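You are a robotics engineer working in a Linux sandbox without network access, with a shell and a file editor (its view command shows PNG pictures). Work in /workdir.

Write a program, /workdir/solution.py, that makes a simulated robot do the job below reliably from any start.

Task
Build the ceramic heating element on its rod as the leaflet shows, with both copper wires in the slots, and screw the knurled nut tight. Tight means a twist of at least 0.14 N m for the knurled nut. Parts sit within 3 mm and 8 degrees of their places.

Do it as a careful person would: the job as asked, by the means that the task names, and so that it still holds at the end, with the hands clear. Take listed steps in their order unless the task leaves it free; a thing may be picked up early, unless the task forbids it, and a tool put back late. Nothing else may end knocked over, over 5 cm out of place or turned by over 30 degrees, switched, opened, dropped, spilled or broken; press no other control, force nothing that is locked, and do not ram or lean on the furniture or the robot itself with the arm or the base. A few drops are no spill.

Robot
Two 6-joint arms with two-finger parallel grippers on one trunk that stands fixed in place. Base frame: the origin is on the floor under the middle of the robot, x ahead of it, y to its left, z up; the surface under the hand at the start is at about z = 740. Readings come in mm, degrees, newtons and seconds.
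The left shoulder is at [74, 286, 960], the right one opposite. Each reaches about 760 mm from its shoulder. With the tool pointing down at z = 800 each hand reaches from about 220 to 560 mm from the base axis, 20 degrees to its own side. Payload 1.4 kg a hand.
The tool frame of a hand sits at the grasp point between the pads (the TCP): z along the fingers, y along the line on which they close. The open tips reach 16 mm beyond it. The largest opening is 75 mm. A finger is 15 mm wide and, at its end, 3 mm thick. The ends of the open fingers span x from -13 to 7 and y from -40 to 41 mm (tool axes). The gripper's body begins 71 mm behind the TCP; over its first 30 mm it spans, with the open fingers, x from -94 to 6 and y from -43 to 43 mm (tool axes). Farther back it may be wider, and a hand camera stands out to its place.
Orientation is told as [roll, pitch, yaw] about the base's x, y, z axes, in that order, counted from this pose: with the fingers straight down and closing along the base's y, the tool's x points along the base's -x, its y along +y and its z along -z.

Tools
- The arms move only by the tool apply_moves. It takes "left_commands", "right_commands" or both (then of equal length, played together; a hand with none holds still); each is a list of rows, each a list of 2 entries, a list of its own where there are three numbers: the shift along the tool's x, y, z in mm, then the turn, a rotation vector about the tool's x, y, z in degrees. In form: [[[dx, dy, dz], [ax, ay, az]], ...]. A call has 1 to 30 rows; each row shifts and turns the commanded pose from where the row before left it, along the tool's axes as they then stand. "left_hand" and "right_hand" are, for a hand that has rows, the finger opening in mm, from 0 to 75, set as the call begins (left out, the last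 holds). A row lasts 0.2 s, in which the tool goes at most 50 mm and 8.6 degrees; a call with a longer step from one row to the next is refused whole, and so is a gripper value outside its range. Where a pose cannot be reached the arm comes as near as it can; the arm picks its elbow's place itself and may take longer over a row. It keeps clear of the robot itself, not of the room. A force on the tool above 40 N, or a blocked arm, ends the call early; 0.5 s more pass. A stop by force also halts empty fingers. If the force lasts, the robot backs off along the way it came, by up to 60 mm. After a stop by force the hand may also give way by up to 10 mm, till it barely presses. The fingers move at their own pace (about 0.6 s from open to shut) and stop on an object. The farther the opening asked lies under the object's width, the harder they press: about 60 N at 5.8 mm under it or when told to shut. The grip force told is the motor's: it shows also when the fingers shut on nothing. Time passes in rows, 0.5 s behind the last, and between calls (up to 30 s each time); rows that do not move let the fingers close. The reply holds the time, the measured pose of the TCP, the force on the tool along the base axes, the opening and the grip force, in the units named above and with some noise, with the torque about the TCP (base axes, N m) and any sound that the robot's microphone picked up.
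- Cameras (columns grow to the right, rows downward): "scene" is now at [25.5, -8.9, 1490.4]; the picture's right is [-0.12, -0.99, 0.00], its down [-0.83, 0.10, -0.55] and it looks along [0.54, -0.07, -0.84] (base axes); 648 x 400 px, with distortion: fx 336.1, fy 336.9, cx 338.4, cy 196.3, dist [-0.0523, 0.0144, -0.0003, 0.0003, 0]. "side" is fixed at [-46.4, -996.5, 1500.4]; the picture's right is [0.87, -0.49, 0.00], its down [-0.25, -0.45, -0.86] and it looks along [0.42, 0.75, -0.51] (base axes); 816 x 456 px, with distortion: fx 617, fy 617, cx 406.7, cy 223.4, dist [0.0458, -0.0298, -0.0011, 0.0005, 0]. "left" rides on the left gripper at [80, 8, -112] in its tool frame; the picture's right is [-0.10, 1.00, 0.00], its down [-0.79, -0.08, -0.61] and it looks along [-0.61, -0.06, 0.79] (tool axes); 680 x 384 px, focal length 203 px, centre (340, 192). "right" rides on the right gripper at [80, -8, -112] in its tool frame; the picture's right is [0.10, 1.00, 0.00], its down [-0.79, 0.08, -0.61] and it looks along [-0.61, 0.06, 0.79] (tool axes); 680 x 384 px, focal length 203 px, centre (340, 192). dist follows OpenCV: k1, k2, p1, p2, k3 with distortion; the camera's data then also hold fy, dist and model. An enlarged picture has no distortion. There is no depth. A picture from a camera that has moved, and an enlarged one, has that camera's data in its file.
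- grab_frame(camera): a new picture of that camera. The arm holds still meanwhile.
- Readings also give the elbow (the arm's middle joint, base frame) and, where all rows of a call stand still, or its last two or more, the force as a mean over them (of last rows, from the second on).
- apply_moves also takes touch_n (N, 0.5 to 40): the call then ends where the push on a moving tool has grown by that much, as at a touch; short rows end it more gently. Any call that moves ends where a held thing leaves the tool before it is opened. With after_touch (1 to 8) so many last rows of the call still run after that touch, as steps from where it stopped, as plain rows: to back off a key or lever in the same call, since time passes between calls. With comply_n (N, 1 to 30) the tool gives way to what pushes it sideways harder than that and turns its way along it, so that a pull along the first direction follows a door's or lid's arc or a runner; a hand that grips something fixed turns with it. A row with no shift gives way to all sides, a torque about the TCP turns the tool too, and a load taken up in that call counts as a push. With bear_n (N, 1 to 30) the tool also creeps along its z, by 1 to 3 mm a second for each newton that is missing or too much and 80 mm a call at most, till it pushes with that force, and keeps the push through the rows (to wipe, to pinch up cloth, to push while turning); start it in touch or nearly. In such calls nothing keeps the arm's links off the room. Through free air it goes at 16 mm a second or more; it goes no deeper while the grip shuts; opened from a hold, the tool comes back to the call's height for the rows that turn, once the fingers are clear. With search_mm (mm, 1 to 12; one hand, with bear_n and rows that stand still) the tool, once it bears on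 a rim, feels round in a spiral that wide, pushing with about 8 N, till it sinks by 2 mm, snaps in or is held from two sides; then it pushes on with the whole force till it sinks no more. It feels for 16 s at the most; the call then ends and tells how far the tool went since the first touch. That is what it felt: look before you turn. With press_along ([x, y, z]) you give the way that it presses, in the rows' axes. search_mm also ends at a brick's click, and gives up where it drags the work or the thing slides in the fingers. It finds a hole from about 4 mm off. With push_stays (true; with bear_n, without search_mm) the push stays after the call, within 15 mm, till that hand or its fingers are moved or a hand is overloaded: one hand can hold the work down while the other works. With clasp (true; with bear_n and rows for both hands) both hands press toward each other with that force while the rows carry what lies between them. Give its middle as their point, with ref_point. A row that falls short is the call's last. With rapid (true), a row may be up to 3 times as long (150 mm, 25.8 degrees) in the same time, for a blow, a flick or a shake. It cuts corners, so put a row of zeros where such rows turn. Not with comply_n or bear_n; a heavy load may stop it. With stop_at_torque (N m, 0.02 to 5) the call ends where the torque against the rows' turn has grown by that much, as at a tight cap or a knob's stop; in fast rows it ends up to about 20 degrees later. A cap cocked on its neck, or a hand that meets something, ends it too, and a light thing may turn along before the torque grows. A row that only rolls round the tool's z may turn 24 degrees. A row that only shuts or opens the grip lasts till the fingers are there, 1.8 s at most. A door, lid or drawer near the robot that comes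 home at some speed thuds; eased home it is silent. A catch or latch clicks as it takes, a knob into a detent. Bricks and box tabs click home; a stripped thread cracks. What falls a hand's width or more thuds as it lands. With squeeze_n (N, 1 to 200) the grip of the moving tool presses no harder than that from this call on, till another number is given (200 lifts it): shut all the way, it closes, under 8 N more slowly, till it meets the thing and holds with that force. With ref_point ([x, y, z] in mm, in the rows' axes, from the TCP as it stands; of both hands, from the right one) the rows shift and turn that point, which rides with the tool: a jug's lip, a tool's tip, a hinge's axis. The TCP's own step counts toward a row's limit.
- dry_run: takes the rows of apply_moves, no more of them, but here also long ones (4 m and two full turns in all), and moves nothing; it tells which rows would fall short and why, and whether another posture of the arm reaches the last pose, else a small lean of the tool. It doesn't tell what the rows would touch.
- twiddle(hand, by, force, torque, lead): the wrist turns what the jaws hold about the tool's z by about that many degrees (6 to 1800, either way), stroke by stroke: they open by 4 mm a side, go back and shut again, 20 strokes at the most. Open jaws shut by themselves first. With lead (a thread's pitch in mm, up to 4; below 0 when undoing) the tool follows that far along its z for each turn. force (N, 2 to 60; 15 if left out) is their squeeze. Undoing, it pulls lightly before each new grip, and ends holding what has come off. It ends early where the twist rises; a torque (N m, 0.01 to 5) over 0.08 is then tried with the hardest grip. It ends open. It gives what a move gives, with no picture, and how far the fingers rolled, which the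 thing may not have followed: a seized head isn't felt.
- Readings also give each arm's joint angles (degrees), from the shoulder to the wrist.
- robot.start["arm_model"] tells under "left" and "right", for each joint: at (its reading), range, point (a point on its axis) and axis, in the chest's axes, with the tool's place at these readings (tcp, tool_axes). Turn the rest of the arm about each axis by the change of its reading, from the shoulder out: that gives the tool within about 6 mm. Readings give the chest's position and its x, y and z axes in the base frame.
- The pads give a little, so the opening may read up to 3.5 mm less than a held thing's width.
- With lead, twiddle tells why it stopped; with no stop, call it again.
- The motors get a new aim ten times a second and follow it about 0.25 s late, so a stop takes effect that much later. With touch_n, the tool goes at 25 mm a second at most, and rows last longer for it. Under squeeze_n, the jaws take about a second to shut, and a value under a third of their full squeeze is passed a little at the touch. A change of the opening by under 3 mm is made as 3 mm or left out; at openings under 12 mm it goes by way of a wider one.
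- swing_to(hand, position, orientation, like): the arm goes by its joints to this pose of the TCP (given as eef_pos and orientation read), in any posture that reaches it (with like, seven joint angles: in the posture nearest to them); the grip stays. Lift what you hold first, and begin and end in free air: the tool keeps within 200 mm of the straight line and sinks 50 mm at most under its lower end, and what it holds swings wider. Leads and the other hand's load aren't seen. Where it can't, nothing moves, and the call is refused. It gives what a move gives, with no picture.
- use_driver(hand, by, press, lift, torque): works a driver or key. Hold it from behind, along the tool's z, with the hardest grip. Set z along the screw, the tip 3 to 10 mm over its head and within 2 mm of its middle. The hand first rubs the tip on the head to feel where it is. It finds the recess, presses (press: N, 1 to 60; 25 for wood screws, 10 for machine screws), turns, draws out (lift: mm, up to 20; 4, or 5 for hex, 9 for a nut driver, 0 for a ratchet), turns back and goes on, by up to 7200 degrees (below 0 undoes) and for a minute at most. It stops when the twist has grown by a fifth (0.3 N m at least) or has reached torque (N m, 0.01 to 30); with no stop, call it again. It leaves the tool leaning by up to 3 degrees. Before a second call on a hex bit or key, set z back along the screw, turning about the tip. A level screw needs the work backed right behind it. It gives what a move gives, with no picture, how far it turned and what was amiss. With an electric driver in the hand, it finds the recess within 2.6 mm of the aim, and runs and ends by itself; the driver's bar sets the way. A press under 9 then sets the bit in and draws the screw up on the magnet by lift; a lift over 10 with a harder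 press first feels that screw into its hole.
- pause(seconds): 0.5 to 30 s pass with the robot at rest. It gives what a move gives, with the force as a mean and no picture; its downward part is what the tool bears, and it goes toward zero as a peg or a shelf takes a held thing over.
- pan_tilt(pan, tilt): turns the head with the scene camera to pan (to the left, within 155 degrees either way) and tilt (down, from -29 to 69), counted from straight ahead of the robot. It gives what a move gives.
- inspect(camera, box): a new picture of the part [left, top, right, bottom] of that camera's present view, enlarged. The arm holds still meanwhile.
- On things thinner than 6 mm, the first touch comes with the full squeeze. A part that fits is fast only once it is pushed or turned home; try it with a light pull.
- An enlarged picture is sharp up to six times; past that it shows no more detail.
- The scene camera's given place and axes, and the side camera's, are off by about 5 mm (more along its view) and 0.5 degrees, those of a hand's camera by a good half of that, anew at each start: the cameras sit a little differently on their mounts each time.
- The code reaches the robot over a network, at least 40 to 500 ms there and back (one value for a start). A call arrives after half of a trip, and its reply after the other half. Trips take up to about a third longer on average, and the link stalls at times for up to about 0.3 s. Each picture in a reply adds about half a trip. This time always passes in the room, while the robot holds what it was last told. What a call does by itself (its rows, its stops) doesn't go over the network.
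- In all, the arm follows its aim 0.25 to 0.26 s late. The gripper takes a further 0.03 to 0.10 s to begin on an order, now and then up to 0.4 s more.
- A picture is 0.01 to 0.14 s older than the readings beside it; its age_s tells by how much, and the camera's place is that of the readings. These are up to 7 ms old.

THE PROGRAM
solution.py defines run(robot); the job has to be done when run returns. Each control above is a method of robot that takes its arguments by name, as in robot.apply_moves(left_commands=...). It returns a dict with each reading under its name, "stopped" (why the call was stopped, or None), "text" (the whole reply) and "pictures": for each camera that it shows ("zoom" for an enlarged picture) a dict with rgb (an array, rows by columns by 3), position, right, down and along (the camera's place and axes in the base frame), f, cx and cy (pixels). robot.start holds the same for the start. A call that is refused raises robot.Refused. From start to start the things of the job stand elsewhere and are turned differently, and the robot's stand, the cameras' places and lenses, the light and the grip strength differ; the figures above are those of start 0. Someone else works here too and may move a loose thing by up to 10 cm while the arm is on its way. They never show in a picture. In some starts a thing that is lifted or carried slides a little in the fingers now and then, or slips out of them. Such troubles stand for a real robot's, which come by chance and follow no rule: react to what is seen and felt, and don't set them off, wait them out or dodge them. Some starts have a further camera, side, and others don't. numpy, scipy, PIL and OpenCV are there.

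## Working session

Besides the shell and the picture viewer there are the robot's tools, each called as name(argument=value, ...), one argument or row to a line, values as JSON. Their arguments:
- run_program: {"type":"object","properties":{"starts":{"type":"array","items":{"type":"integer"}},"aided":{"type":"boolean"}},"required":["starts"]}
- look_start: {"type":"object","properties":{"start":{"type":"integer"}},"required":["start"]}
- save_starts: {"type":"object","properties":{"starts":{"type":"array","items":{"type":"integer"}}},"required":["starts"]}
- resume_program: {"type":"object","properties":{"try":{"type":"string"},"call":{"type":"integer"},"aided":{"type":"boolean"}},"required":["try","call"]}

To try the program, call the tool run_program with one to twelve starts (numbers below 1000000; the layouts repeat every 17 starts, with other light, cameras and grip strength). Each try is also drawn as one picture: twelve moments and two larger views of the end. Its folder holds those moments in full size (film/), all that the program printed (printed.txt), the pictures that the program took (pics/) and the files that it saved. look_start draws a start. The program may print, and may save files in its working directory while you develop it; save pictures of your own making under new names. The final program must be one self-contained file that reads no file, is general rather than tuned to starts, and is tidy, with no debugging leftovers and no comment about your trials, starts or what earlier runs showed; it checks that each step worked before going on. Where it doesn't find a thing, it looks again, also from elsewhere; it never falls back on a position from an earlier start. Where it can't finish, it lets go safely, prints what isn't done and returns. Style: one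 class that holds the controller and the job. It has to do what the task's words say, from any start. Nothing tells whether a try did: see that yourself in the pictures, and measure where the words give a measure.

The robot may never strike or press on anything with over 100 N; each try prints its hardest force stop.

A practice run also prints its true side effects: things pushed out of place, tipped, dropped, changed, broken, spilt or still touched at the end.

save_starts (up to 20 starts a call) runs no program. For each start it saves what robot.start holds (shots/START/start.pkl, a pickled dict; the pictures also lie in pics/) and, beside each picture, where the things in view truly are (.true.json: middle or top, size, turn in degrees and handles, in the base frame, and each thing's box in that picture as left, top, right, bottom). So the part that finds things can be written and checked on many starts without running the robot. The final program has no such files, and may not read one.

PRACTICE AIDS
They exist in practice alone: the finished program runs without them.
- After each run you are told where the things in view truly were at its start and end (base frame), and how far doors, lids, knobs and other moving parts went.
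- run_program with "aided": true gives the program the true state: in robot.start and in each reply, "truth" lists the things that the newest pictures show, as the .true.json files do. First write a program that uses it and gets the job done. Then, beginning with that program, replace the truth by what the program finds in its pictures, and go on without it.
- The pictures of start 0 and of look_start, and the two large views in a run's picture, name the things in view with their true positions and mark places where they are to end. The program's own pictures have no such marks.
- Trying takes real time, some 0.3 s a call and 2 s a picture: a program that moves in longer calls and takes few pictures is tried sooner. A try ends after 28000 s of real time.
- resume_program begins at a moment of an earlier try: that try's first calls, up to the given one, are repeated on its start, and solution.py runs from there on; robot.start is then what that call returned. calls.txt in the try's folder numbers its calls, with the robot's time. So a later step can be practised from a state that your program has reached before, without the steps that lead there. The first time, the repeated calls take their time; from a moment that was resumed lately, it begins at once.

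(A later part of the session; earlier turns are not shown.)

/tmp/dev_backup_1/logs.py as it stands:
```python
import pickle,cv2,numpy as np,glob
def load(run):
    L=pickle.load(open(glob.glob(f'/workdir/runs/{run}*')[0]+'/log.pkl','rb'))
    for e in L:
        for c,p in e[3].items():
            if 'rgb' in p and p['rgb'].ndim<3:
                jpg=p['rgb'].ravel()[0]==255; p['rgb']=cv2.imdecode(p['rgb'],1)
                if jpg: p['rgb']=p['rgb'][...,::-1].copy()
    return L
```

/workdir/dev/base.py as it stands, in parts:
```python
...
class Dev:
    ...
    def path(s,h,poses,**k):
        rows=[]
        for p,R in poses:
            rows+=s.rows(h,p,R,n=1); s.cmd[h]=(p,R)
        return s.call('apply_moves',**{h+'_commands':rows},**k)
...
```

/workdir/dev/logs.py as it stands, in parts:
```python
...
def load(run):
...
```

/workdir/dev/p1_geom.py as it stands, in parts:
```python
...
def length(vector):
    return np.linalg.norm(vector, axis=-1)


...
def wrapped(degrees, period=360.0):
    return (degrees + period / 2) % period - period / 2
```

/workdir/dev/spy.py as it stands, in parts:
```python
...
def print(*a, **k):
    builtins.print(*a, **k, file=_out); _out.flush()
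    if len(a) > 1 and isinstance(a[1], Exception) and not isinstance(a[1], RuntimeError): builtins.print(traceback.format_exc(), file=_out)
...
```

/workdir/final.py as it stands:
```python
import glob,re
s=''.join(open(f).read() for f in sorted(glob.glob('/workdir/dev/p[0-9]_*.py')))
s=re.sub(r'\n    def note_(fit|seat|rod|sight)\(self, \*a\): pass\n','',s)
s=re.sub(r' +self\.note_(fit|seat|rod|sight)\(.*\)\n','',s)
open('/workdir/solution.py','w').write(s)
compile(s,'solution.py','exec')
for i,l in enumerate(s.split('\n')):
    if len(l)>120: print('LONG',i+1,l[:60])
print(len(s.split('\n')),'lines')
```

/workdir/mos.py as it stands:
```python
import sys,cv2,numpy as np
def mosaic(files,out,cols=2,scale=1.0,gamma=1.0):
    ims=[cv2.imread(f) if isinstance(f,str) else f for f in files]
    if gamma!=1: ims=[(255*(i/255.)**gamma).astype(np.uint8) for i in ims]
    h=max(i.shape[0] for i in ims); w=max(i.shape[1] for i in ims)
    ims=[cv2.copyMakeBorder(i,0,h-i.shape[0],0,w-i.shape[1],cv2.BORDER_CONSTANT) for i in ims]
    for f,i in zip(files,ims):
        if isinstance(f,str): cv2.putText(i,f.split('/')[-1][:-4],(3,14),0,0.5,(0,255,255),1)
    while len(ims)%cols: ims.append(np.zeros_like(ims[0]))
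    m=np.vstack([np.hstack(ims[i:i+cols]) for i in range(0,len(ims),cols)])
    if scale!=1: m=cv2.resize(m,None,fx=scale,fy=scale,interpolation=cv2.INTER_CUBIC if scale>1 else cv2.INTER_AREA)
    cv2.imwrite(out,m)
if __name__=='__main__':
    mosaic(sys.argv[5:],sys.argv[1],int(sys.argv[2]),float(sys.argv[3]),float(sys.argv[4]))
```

```bash
cd /workdir && cat dev/logs.py | head -20; cat > dev/t50.py <<'E'
import sys; sys.path.insert(0,'dev')
from lib import *
import pickle,glob
for d in sorted(glob.glob('runs/%s*'%sys.argv[1])):
    L=pickle.load(open(d+'/log.pkl','rb')); y0=None
    for e in L:
        for t in e[2].get('truth',[]):
            if t['name']=='end disc' and y0 is None: y0=t['centre'][1]+210
    out=[]
    for zs,name in ((789,'cold spacer'),(814,'wound bobbin'),(842,'wound bobbin'),(870,'wound bobbin')):
        hist=[(i,t['centre'][2],wrapped(t['yaw']-90,180)) for i,e in enumerate(L) for t in e[2].get('truth',[]) if t['name']==name and length(np.array(t['centre'][:2])-[520,y0])<5]
        seated=[h for h in hist if abs(h[1]-zs)<1.5]
        if not seated: continue
        before=[h for h in hist if h[0]<seated[0][0] and h[1]>900]
        out.append('%3d>%3d>%3d'%(before[-1][2],seated[0][2],seated[-1][2]))
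    print(d[-8:],' | '.join(out))
E
python3 dev/t50.py 031; python3 dev/t50.py 027; sed -n '/STEP 0/,/STEP 1/p' runs/031_start242/out.txt | grep -E "PLAN|sight|tip moved|ENTER|rod fit" | sed 's/  */ /g' | cut -c1-190 | head -50
```

```text
import pickle,cv2,numpy as np,glob
def load(run):
    L=pickle.load(open(sorted(glob.glob(f'/workdir/runs/{run}*'))[0]+'/log.pkl','rb'))
    for e in L:
        for c,p in e[3].items():
            if 'rgb' in p and p['rgb'].ndim<3:
                jpg=p['rgb'].ravel()[0]==255; p['rgb']=cv2.imdecode(p['rgb'],1)
                if jpg: p['rgb']=p['rgb'][...,::-1].copy()
    return L
start238   0> -1> -2 |  -1> -1> -3 |  -1> -1> -2 |  -1>  0> -2
start241   0> -3> -3 |  -1> -2> -3 |  -3> -3> -3 |   0>  0>  1
start242   2>  3>  2 |   2>  3>  2 |   0>  0> -1 |   0>  0> -1
start243   0> -1> -2 |  -1>  0> -1 |   0>  0> -1 |   0>  0> -1
start245   0>  0> -4 |   1> -1>  5 |   0>  0> -2 |   0>  1> -1
start246   1>  1>  0 |  -2> -1> -2 |   0>  0> -2 |   1>  3>  2
start247   1>  2>  0 |  -1> -1>  4 |   0> -1> -2 |  -2> -3> -4
start248   0>  0> -1 |   1>  1>  0 |   1>  2>  1 |   1>  2>  1
start249   1>  1>  0 |  -1> -2> -3 |  -1> -2> -3 |   0>  0> -1
start251   0>  0> -1 |  -1> -2> -3 |  -1> -1> -3 |  -1> -1> -3
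start252   1>  1>  0 |   1>  1> -1 |   0>  0> -1 |   0>  1> -1
start254   1>  1>  0 |   0>  0> -2 |   0>  0> -1 |   0>  0> -1
start204   2>  2>  1 |  -1> -1> -2 |   0>  1> -1 |   1>  1> -1
start205  -1> -1> -3 |   0>  0> -1 |   0>  0> -1 |   0>  0> -1
start206   0>  0> -1 |   0>  0> -1 |   0>  0> -1 |  -1> -1> -3
start208  -1> -1> -2 |   1>  1> -1 |   1>  2>  0 |   1>  1>  0
start209   0>  0> -1 |   0>  0> -1 |   0>  0> -1 |   0>  0> -1
start210   0>  0> -1 |   3>  3> -1 |   2>  3> -2 |   1>  1>  1
start214   0>  5>  4 |  -1>  0> -2 |  -1> -1> -2 |  -1> -1> -2
start216  -1> -1> -3 |   0>  0> -1 |   1>  0> -2 |   0>  0> -3
start217   0>  0> -1 |   0>  1> -1 |   0>  2>  1 |   2>  5>  4
start218   1>  1>  0 |   1>  1>  0 |   0>  2>  0 |   1>  1> -1
start219   1>  0>  0 |   1>  1>  2 |   1>  1>  3 |   1>  1>  3
start220   0>  0>  0 |   0>  0> -2 |  -1> -1> -2 |   0> -3> -4
[28 44s] PLAN cold spacer [ 571. -309. 751.] right direct yaw -79 lean 34 cost 7.2 [ 3. 0. 10.] 18.2
[30 53s] sight r spacer 30 sc 0.84 ag 0.74 [-7.1 -5. 0. 0.5 1.1 1.1] grip [ 28. -14.1 59.9] gap 56.0 [(569, -308, 751, -11, 0)]
[33 59s] sight r spacer 8 sc 0.83 ag 0.78 [ 0.7 1.7 0.3 0.2 -0. 0.2] grip [17.1 2.6 29.5] gap 56.0 [(569, -308, 751, -11, 0)]
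[36 65s] sight r spacer 8 sc 0.85 ag 0.80 [ 0.6 0.1 -0.1 0. 0. 0.1] grip [ 3.4 -0.1 10.4] gap 56.0 [(569, -308, 751, -11, 0)]
[39 71s] sight r spacer 8 sc 0.77 ag 0.71 [ 0.2 0.1 0.1 -0.1 0.2 -0.8] grip [ 3.4 0.1 10.3] gap 34.7 [(566, -308, 794, -11, 1)]
[41 77s] sight r spacer 8 sc 0.72 ag 0.65 [ 0. 0. -0. 0.1 0. 0. ] grip [ 3.4 0.1 10.3] gap 34.7 [(522, 2, 956, 88, 0)]
[42 77s] rod fit 0.68 [ 3.7 -0.6 -2.8 -1.2 3.1 2.2]
[46 90s] sight r spacer 8 sc 0.72 ag 0.66 [-0. -0. 0.1 -0. 0.2 -0.1] grip [ 3.4 0.1 10.3] gap 34.7 [(524, 3, 928, 90, 4)]
[47 90s] rod fit 0.7 [ 2.9 -1.9 -1.9 0.2 0.5 4.1]
[48 90s] rod fit 0.48 [ 3.3 -2.5 -1.7 0.1 0.4 3.9]
[48 90s] tip moved [ 0.4 -0.6 0.2] az 25 err(fwd,left,up) [-4.1 -0.1 4.1] (520, 0, 833, -90, 0)
[52 103s] sight r spacer 8 sc 0.72 ag 0.65 [-0.1 -0.1 0.2 -0.4 0.8 -0.2] grip [ 3.4 0.1 10.1] gap 34.6 [(524, 3, 925, 92, 1)]
[54 106s] sight r spacer 8 sc 0.72 ag 0.65 [-0. 0. 0. 0. 0. 0.] grip [ 3.4 0.1 10. ] gap 34.6 [(525, 4, 925, 92, 1)]
[56 109s] sight r spacer 8 sc 0.72 ag 0.64 [-0.1 -0. 0. -0. 0. -0. ] grip [ 3.4 0.1 10. ] gap 34.6 [(526, 4, 925, 92, 1)]
[56 109s] ENTER cold spacer False [-1.6 2.8 2.8]
[61 121s] sight r spacer 8 sc 0.72 ag 0.63 [ 0.1 0. -0. -0. 0. -0.1] grip [ 3.3 0.1 10. ] gap 34.6 [(521, 2, 930, 93, 1)]
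[62 121s] rod fit 0.73 [ 4. -2.7 -0.8 -0.1 0.8 3.1]
[63 121s] rod fit 0.54 [ 4. -2.7 -0.9 -0.1 0.8 3.1]
[63 121s] tip moved [-0. -0. -0.1] az 28 err(fwd,left,up) [-3.9 -0.2 3.5] (520, 0, 833, -90, 0)
[72 154s] sight r spacer 8 sc 0.71 ag 0.63 [ 0. 0. 0. 0. 0.1 -0.1] grip [ 3.3 0.1 10. ] gap 34.6 [(524, 3, 925, 91, 1)]
[74 157s] sight r spacer 8 sc 0.71 ag 0.63 [-0. -0. 0. -0. 0. -0.] grip [ 3.3 0.1 10. ] gap 34.6 [(525, 3, 925, 91, 1)]
[76 160s] sight r spacer 8 sc 0.70 ag 0.61 [-0. -0. 0. -0. 0. -0.] grip [ 3.3 0.1 10. ] gap 34.6 [(527, 4, 925, 91, 1)]
[76 160s] ENTER cold spacer False [-3.7 2.1 2. ]
[80 168s] sight r spacer 8 sc 0.71 ag 0.62 [ 0. 0. -0. -0. 0. -0.] grip [ 3.3 0.1 10. ] gap 34.6 [(524, 1, 933, 91, 1)]
[81 168s] rod fit 0.69 [ 3.4 -1.8 -1.4 -0.1 0.8 3. ]
[82 168s] rod fit 0.51 [ 2.9 -1. -1.4 0.1 0.8 3.3]
[82 168s] tip moved [-0.5 0.8 0. ] az 27 err(fwd,left,up) [-4.3 -0. 3.7] (520, 0, 833, -90, 0)
[88 190s] sight r spacer 8 sc 0.72 ag 0.63 [-0. -0. 0. -0. 0. -0.] grip [ 3.3 0.1 10. ] gap 34.6 [(526, 6, 925, 92, 1)]
[90 193s] sight r spacer 8 sc 0.70 ag 0.61 [-0. 0. 0. -0. 0. -0.] grip [ 3.3 0.1 10. ] gap 34.6 [(527, 6, 925, 92, 0)]
[92 196s] sight r spacer 8 sc 0.70 ag 0.63 [ 0.1 0. -0. -0. 0. 0. ] grip [ 3.3 0.1 10.1] gap 34.6 [(528, 6, 925, 92, 0)]
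[92 196s] ENTER cold spacer False [-4. 4.2 2.7]
[96 204s] sight r spacer 8 sc 0.71 ag 0.61 [-0.1 -0.1 0. -0. 0. -0.1] grip [ 3.4 0.1 10. ] gap 34.6 [(521, 2, 930, 92, 1)]
[97 204s] rod fit 0.75 [ 2.7 -0.6 -0.9 0.2 0.2 3.8]
[98 204s] rod fit 0.58 [ 2.9 -0.9 -0.9 0.2 0.2 3.7]
[98 204s] tip moved [ 0.1 -0.2 -0. ] az 27 err(fwd,left,up) [-3.5 -0.8 3.3] (520, 0, 833, -90, 0)
[103 222s] sight r spacer 8 sc 0.73 ag 0.66 [ 0. 0. -0. 0. -0. 0.] grip [ 3.3 0.1 10. ] gap 34.6 [(520, 1, 914, 92, 1)]
[103 222s] ENTER cold spacer True [ 2.6 -2.5 -8. ]
```

```bash
cd /workdir && for d in runs/031_* runs/027_*; do echo -n "${d: -3}: "; grep -E "tip moved|CALIB" $d/out.txt | sed -E 's/.*CALIB (l|r)[a-z]+ ([0-9]+) (.*)/\1\3/; s/.*err\(fwd,left,up\) \[ *([-0-9.]+) .*/\1/' | tr -s ' ' | tr '\n' ' '; echo; done; d=runs/031_start242; python3 mos.py pics/m1.png 2 0.9 1 $d/v0046_acer.jpg $d/v0047_rod.jpg $d/v0048_rod.jpg $d/v0042_rod.jpg
```

```text
238: l[ 3.6 -3.7 -2.4] r[-4.3 2.1 7.1] 1.1 0. -0.4 -0.8 0.7 1.1 0.3 
241: l[-0.6 -4.9 -2.2] r[ 1.5 -3.7 -1.1] -0.9 -1. -0.7 -0.4 -0.4 1.4 1.8 
242: l[-1.2 -0.8 2.2] r[-0.1 3.6 -0.7] -4.1 -3.9 -4.3 -3.5 -0.8 -0.3 0.3 -1. -0.8 0.4 
243: l[ 0.9 -1.3 -2.7] r[ 2.8 -0.3 -4.3] -2.1 -0.6 0.1 0.7 -0.1 1. 2.3 
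245: l[-0.8 -1.7 -5.3] r[-3. 0.4 3.3] -0.3 0.4 -1.6 0.2 -0.5 2. 1.4 
246: l[ 3.3 -2.3 -0.2] r[ 3.2 2.8 -4. ] 1.4 -2.2 0.3 0.5 -0.6 1.7 2.8 
247: l[-0.1 -2.1 1.1] r[ 5.6 2.3 -0.6] 0.8 3.5 2.4 1.5 -0.4 -0.1 2. 0.2 
248: l[-0.9 -2.3 -0.1] r[-0.4 0.2 1.8] 2. -1.1 -0.2 -0.5 -0.5 0.1 1.3 
249: l[ 1.7 -2.6 -0.3] r[ 2.8 1.9 -4.7] 1.5 -1.4 0.1 0.5 -1.6 1.4 0.9 
251: l[-5.1 -2. 6.7] r[-1.7 -1.6 -3.1] 0.9 0.3 -0.3 0. 0.5 0.7 1.7 
252: l[-2.4 -0.3 2.1] r[1. 3.7 3. ] 0.1 -0.3 0.4 0.2 0.9 1.7 1.8 
254: l[-2.4 -2.8 0.1] r[-2.5 0. 5.7] 2.2 2.7 0.5 -0.6 -0.9 -1.4 1.6 -3.5 -0.8 
204: 1.4 -1.1 0.2 0.1 -2.9 -2.5 0.5 0.7 
205: 0.8 2.2 -0.2 0.4 -0.1 2.1 1.3 
206: 0.2 0.5 -0. 0.8 0.4 -1.3 0.8 
208: 0.3 1.6 0.1 0.6 1.5 0.5 2. 
209: 1.1 1.7 0.2 0.7 -0.8 0.1 0. 0.2 
210: -1. 0.3 -1.3 0.3 0.1 0.6 1.5 
214: -0.6 0.5 -0.5 -0.4 -0.9 -0.1 1.6 
216: 2. 0.3 -0.6 0.4 -0.6 1.5 -0.1 
217: -0.1 0.3 0.4 -0.1 1.1 -0.3 1.6 
218: 0.5 2.5 0.1 0.1 -0.2 1.6 1.8 
219: -0.2 0.4 0.1 -0.8 -0.3 0.6 0.4 
220: -0.7 0.9 0.3 -0.3 -0. 0.4 -1.8 
```

View /workdir/pics/m1.png

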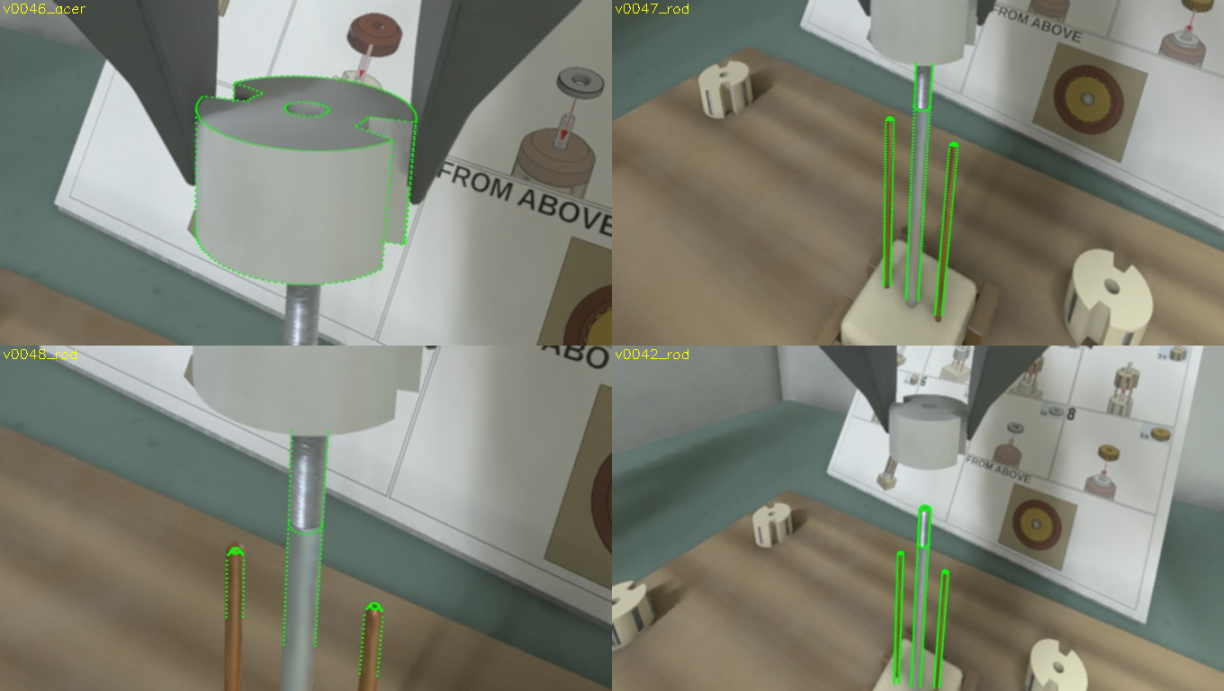

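```bash
cd /workdir && cat > dev/t51.py <<'E'
import sys; sys.path.insert(0,'dev')
from lib import *
import pickle,glob
for d,zs,name in (('031_start245',814,'wound bobbin'),('031_start245',789,'cold spacer'),('031_start247',814,'wound bobbin'),('027_start214',789,'cold spacer'),('027_start217',870,'wound bobbin'),('027_start210',842,'wound bobbin'),('027_start219',842,'wound bobbin')):
    L=pickle.load(open('runs/'+d+'/log.pkl','rb')); last=None; o=[]
    for i,e in enumerate(L):
        for t in e[2].get('truth',[]):
            if t['name']==name and abs(t['centre'][0]-520)<4 and abs(t['centre'][2]-zs)<1.5:
                y=wrapped(t['yaw']-90,180)
                if y!=last: o.append((i,int(y))); last=y
    print(d,zs,o[:14],[l.split()[0][1:] for l in open('runs/'+d+'/out.txt') if 'STEP' in l])
E
python3 dev/t51.py
```

```text
031_start245 814 [(99, -1), (152, 8), (156, 7), (158, 6), (290, 5), (307, 4), (312, 5), (319, 4), (325, 5), (355, 4), (360, 5), (390, 6), (391, 5), (432, 6)] ['29', '67', '102', '110', '161', '199', '230', '260', '295']
031_start245 789 [(64, 0), (99, 1), (152, -2), (189, -3), (289, -2), (290, -4), (367, -3), (391, -4), (397, -3), (445, -4), (456, -3), (462, -4)] ['29', '67', '102', '110', '161', '199', '230', '260', '295']
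031_start247 814 [(121, -1), (158, 0), (161, 6), (162, 5), (328, 4), (340, 5), (341, 4), (370, 5), (377, 4), (382, 5), (383, 4), (394, 5), (425, 4), (430, 5)] ['26', '64', '124', '167', '212', '240', '274', '317']
027_start214 789 [(58, 5), (515, 4)] ['20', '60', '97', '133', '159', '206', '241', '271', '303']
027_start217 870 [(170, 5), (270, 4), (340, 5), (341, 3), (346, 5), (347, 3), (352, 5), (353, 4), (358, 5), (359, 4), (394, 5), (395, 4), (402, 3), (406, 4)] ['28', '67', '102', '137', '173', '205', '244', '275']
027_start210 842 [(143, 3), (300, 2), (316, 3), (329, 2), (389, 1), (402, -1), (531, -2)] ['28', '70', '109', '146', '170', '214', '243', '275', '305']
027_start219 842 [(146, 1), (272, 0), (295, 1), (296, 0), (301, 1), (302, 0), (307, 1), (314, 0), (315, 1), (374, 0), (391, 1), (392, 0), (397, 1), (404, 0)] ['17', '56', '72', '113', '149', '181', '211', '243', '277']
```

```bash
cd /workdir && cat > dev/t52.py <<'E'
import sys; sys.path.insert(0,'dev')
from lib import *
import pickle,glob
for d,a,b in (('031_start245',136,162),('031_start247',154,168)):
    L=pickle.load(open('runs/'+d+'/log.pkl','rb'))
    for i in range(a,b):
        e=L[i]; r=e[2]
        h='left' if 'left_commands' in e[1] or e[1].get('camera')=='left' else 'right'
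        print(i,e[0][:5],len(e[1].get(h+'_commands',[])),r.get(h+'_eef_pos'),r.get(h+'_finger_gap'),[(t['name'][-4:],*map(int,t['centre']),int(t['yaw']),t['tilt']) for t in r.get('truth',[]) if abs(t['centre'][0]-520)<9 and t['centre'][2]>800 and t['name'][-4:] in('bbin','head')])
E
python3 dev/t52.py; grep -E "^\[(14|15)[0-9] " runs/031_start245/out.txt | grep -E "lower|twist|ENTER"|cut -c1-120
```

```text
136 apply 13 [518.8, 4.3, 972.7] 34.3 [('bbin', 519, 0, 814, 89, 0), ('bbin', 521, 3, 963, -91, 1), ('head', 520, 0, 833, -90, 0)]
137 inspe 0 None None [('bbin', 519, 0, 814, 89, 0), ('bbin', 521, 3, 961, -91, 1), ('head', 520, 0, 833, -90, 0)]
138 inspe 0 None None [('bbin', 519, 0, 814, 89, 0), ('bbin', 521, 3, 961, -91, 1), ('head', 520, 0, 833, -90, 0)]
139 apply 3 [515.6, 3.9, 955.5] 34.3 [('bbin', 519, 0, 814, 89, 0), ('bbin', 518, 4, 945, -89, 1), ('head', 520, 0, 833, -90, 0)]
140 apply 15 [514.2, 1.9, 946.7] 34.3 [('bbin', 519, 0, 814, 89, 0), ('bbin', 516, 0, 936, -89, 1), ('head', 520, 0, 833, -90, 0)]
141 apply 15 [516.1, 1.7, 945.1] 34.3 [('bbin', 519, 0, 814, 89, 0), ('bbin', 518, 0, 935, -89, 0), ('head', 520, 0, 833, -90, 0)]
142 apply 15 [515.9, 1.4, 947.6] 34.3 [('bbin', 519, 0, 814, 89, 0), ('bbin', 518, -1, 937, -89, 0), ('head', 520, 0, 833, -90, 0)]
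143 inspe 0 None None [('bbin', 519, 0, 814, 89, 0), ('bbin', 518, -1, 937, -89, 0), ('head', 520, 0, 833, -90, 0)]
144 inspe 0 None None [('bbin', 519, 0, 814, 89, 0), ('bbin', 518, -1, 937, -89, 0), ('head', 520, 0, 833, -90, 0)]
145 inspe 0 None None [('bbin', 519, 0, 814, 89, 0), ('bbin', 518, -1, 937, -89, 0), ('head', 520, 0, 833, -90, 0)]
146 apply 15 [520.2, 1.9, 946.7] 34.3 [('bbin', 519, 0, 814, 89, 0), ('bbin', 522, 0, 936, -90, 0), ('head', 520, 0, 833, -90, 0)]
147 apply 15 [518.1, 0.4, 943.5] 34.3 [('bbin', 519, 0, 814, 89, 0), ('bbin', 520, -1, 933, -90, 1), ('head', 520, 0, 833, -90, 0)]
148 apply 15 [518.1, 2.3, 941.5] 34.3 [('bbin', 519, 0, 814, 89, 0), ('bbin', 520, 1, 931, -90, 1), ('head', 520, 0, 833, -90, 0)]
149 apply 15 [518.6, 1.3, 942.7] 34.3 [('bbin', 519, 0, 814, 89, 0), ('bbin', 520, 0, 932, -90, 1), ('head', 520, 0, 833, -90, 0)]
150 apply 6 [517.8, 0.5, 928.4] 34.3 [('bbin', 519, 0, 814, 89, 0), ('bbin', 520, 0, 919, -90, 2), ('head', 520, 0, 833, -90, 0)]
151 inspe 0 None None [('bbin', 519, 0, 814, 89, 0), ('bbin', 520, 0, 918, -90, 2), ('head', 520, 0, 833, -90, 0)]
152 apply 4 [519.0, 0.8, 913.1] 34.3 [('bbin', 520, 0, 814, 98, 0), ('bbin', 520, -1, 903, -90, 2), ('head', 520, 0, 833, -90, 0)]
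153 apply 1 [519.1, 1.0, 907.8] 34.3 [('bbin', 520, 0, 814, 98, 0), ('bbin', 520, -1, 898, -90, 2), ('head', 520, -1, 833, -90, 0)]
154 apply 2 [519.3, 1.5, 899.4] 34.3 [('bbin', 520, 0, 814, 98, 0), ('bbin', 520, -1, 890, -90, 2), ('head', 520, -1, 833, -90, 0)]
155 apply 1 [519.1, 1.5, 894.6] 34.3 [('bbin', 520, 0, 814, 98, 0), ('bbin', 520, -1, 885, -90, 2), ('head', 520, -1, 833, -90, 0)]
156 apply 6 [518.9, 1.4, 863.8] 34.3 [('bbin', 520, 0, 814, 97, 0), ('bbin', 520, -1, 854, -90, 2), ('head', 520, -1, 833, -89, 0)]
157 apply 2 [518.9, 1.1, 854.4] 34.3 [('bbin', 520, 0, 814, 97, 0), ('bbin', 520, -1, 844, -90, 2), ('head', 520, -1, 833, -89, 0)]
158 apply 1 [518.7, 0.9, 854.2] 60.5 [('bbin', 520, 0, 814, 96, 0), ('bbin', 520, 0, 842, -90, 0), ('head', 520, -1, 833, -89, 0)]
159 apply 4 [482.3, 22.3, 865.0] 60.5 [('bbin', 520, 0, 814, 96, 0), ('bbin', 520, 0, 842, -90, 0), ('head', 520, -1, 833, -89, 0)]
160 apply 15 [230.6, 368.9, 997.2] 74.5 [('bbin', 520, 0, 814, 96, 0), ('bbin', 520, 0, 842, -90, 0)]
161 inspe 0 None None [('bbin', 520, 0, 814, 96, 0), ('bbin', 520, 0, 842, -90, 0)]
154 apply 15 [522.2, 36.3, 937.6] 34.6 [('bbin', 520, 49, 814, 89, 0), ('bbin', 518, 47, 938, 90, 1), ('head', 520, 50, 833, -90, 0)]
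155 apply 15 [520.3, 37.6, 934.9] 34.6 [('bbin', 520, 49, 814, 89, 0), ('bbin', 516, 49, 936, 90, 1), ('head', 520, 50, 833, -90, 0)]
156 apply 6 [521.0, 39.1, 916.2] 34.6 [('bbin', 519, 49, 814, 89, 1), ('bbin', 517, 50, 916, 90, 1), ('head', 519, 50, 833, -90, 1)]
157 inspe 0 None None [('bbin', 519, 49, 814, 89, 1), ('bbin', 517, 50, 916, 90, 1), ('head', 519, 50, 833, -90, 1)]
158 apply 3 [523.3, 38.7, 903.0] 34.6 [('bbin', 519, 49, 814, 90, 0), ('bbin', 518, 50, 903, 90, 1), ('head', 519, 50, 833, -90, 0)]
159 apply 1 [523.1, 39.1, 900.7] 34.6 [('bbin', 519, 49, 814, 90, 0), ('bbin', 518, 50, 902, 90, 1), ('head', 519, 50, 833, -90, 0)]
160 apply 2 [523.5, 39.2, 888.6] 34.6 [('bbin', 519, 49, 814, 90, 0), ('bbin', 518, 49, 889, 90, 1), ('head', 519, 50, 833, -90, 0)]
161 apply 1 [522.8, 40.4, 882.5] 34.6 [('bbin', 519, 50, 814, 96, 0), ('bbin', 519, 50, 884, 90, 1), ('head', 519, 50, 833, -90, 0)]
162 apply 6 [524.1, 39.3, 856.6] 34.6 [('bbin', 519, 50, 814, 95, 0), ('bbin', 519, 49, 858, 90, 1), ('head', 519, 50, 833, -90, 0)]
163 apply 2 [523.1, 40.8, 845.2] 34.6 [('bbin', 519, 50, 814, 95, 0), ('bbin', 519, 50, 847, 90, 1), ('head', 519, 50, 833, -90, 0)]
164 apply 1 [524.0, 40.2, 845.2] 60.4 [('bbin', 519, 50, 814, 95, 0), ('bbin', 519, 49, 842, 89, 0), ('head', 519, 50, 833, -90, 0)]
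165 apply 4 [484.1, 18.5, 853.1] 60.4 [('bbin', 519, 50, 814, 95, 0), ('bbin', 519, 49, 842, 89, 0), ('head', 519, 50, 833, -90, 0)]
166 apply 19 [232.1, -369.4, 996.1] 74.5 [('bbin', 519, 50, 814, 95, 0), ('bbin', 519, 49, 842, 89, 0)]
167 inspe 0 None None [('bbin', 519, 50, 814, 95, 0), ('bbin', 519, 49, 842, 89, 0)]
[151 258s] ENTER wound bobbin True [ 0.2 -2.  -9.6]
[153 261s]   lower [18.2 30. ] True [512.4  -2.6 907.3] lag 3.6 [0.0, -0.3, -0.4]
[155 263s]   lower [13.6 10. ] True [512.4  -2.1 894.1] lag 5.6 [-0.3, -0.3, 0.8]
[157 266s]   lower [39.6 30. ] True [512.2  -2.5 853.9] lag 4.2 [-1.0, -0.4, -0.4]
```

```bash
cd /workdir && tar czf bak/run031.tgz dev/p*.py && python3 final.py && cp solution.py bak/final_a.py && (python3 -m pyflakes solution.py 2>&1 | head); grep -nE "truth|open\(|pickle|note_|imwrite|print\(" solution.py; python3 - <<'E'
import ast,re
s=open('/workdir/solution.py').read(); t=ast.parse(s)
names=[n.name for n in ast.walk(t) if isinstance(n,ast.FunctionDef)]+[x.id for n in t.body if isinstance(n,ast.Assign) for x in n.targets if isinstance(x,ast.Name)]
print('unused',[n for n in names if len(re.findall(r'\b'+n+r'\b',s))<2])
E
```

```text
1550 lines
python3.13: No module named pyflakes
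954:            self.note_posts()
1022:    def note_posts(self):
1449:                print(f"The nut is seated and withstands a twist of {twist:.2f} N m.")
1505:            print("Setback:", setback)
1524:                print("Setback:", setback)
1536:            print("The element is built and its nut is tight.")
1539:            print("Not done: " + ", ".join(undone) + ".")
1548:            print("Stopped:", problem)
unused ['__init__']
```

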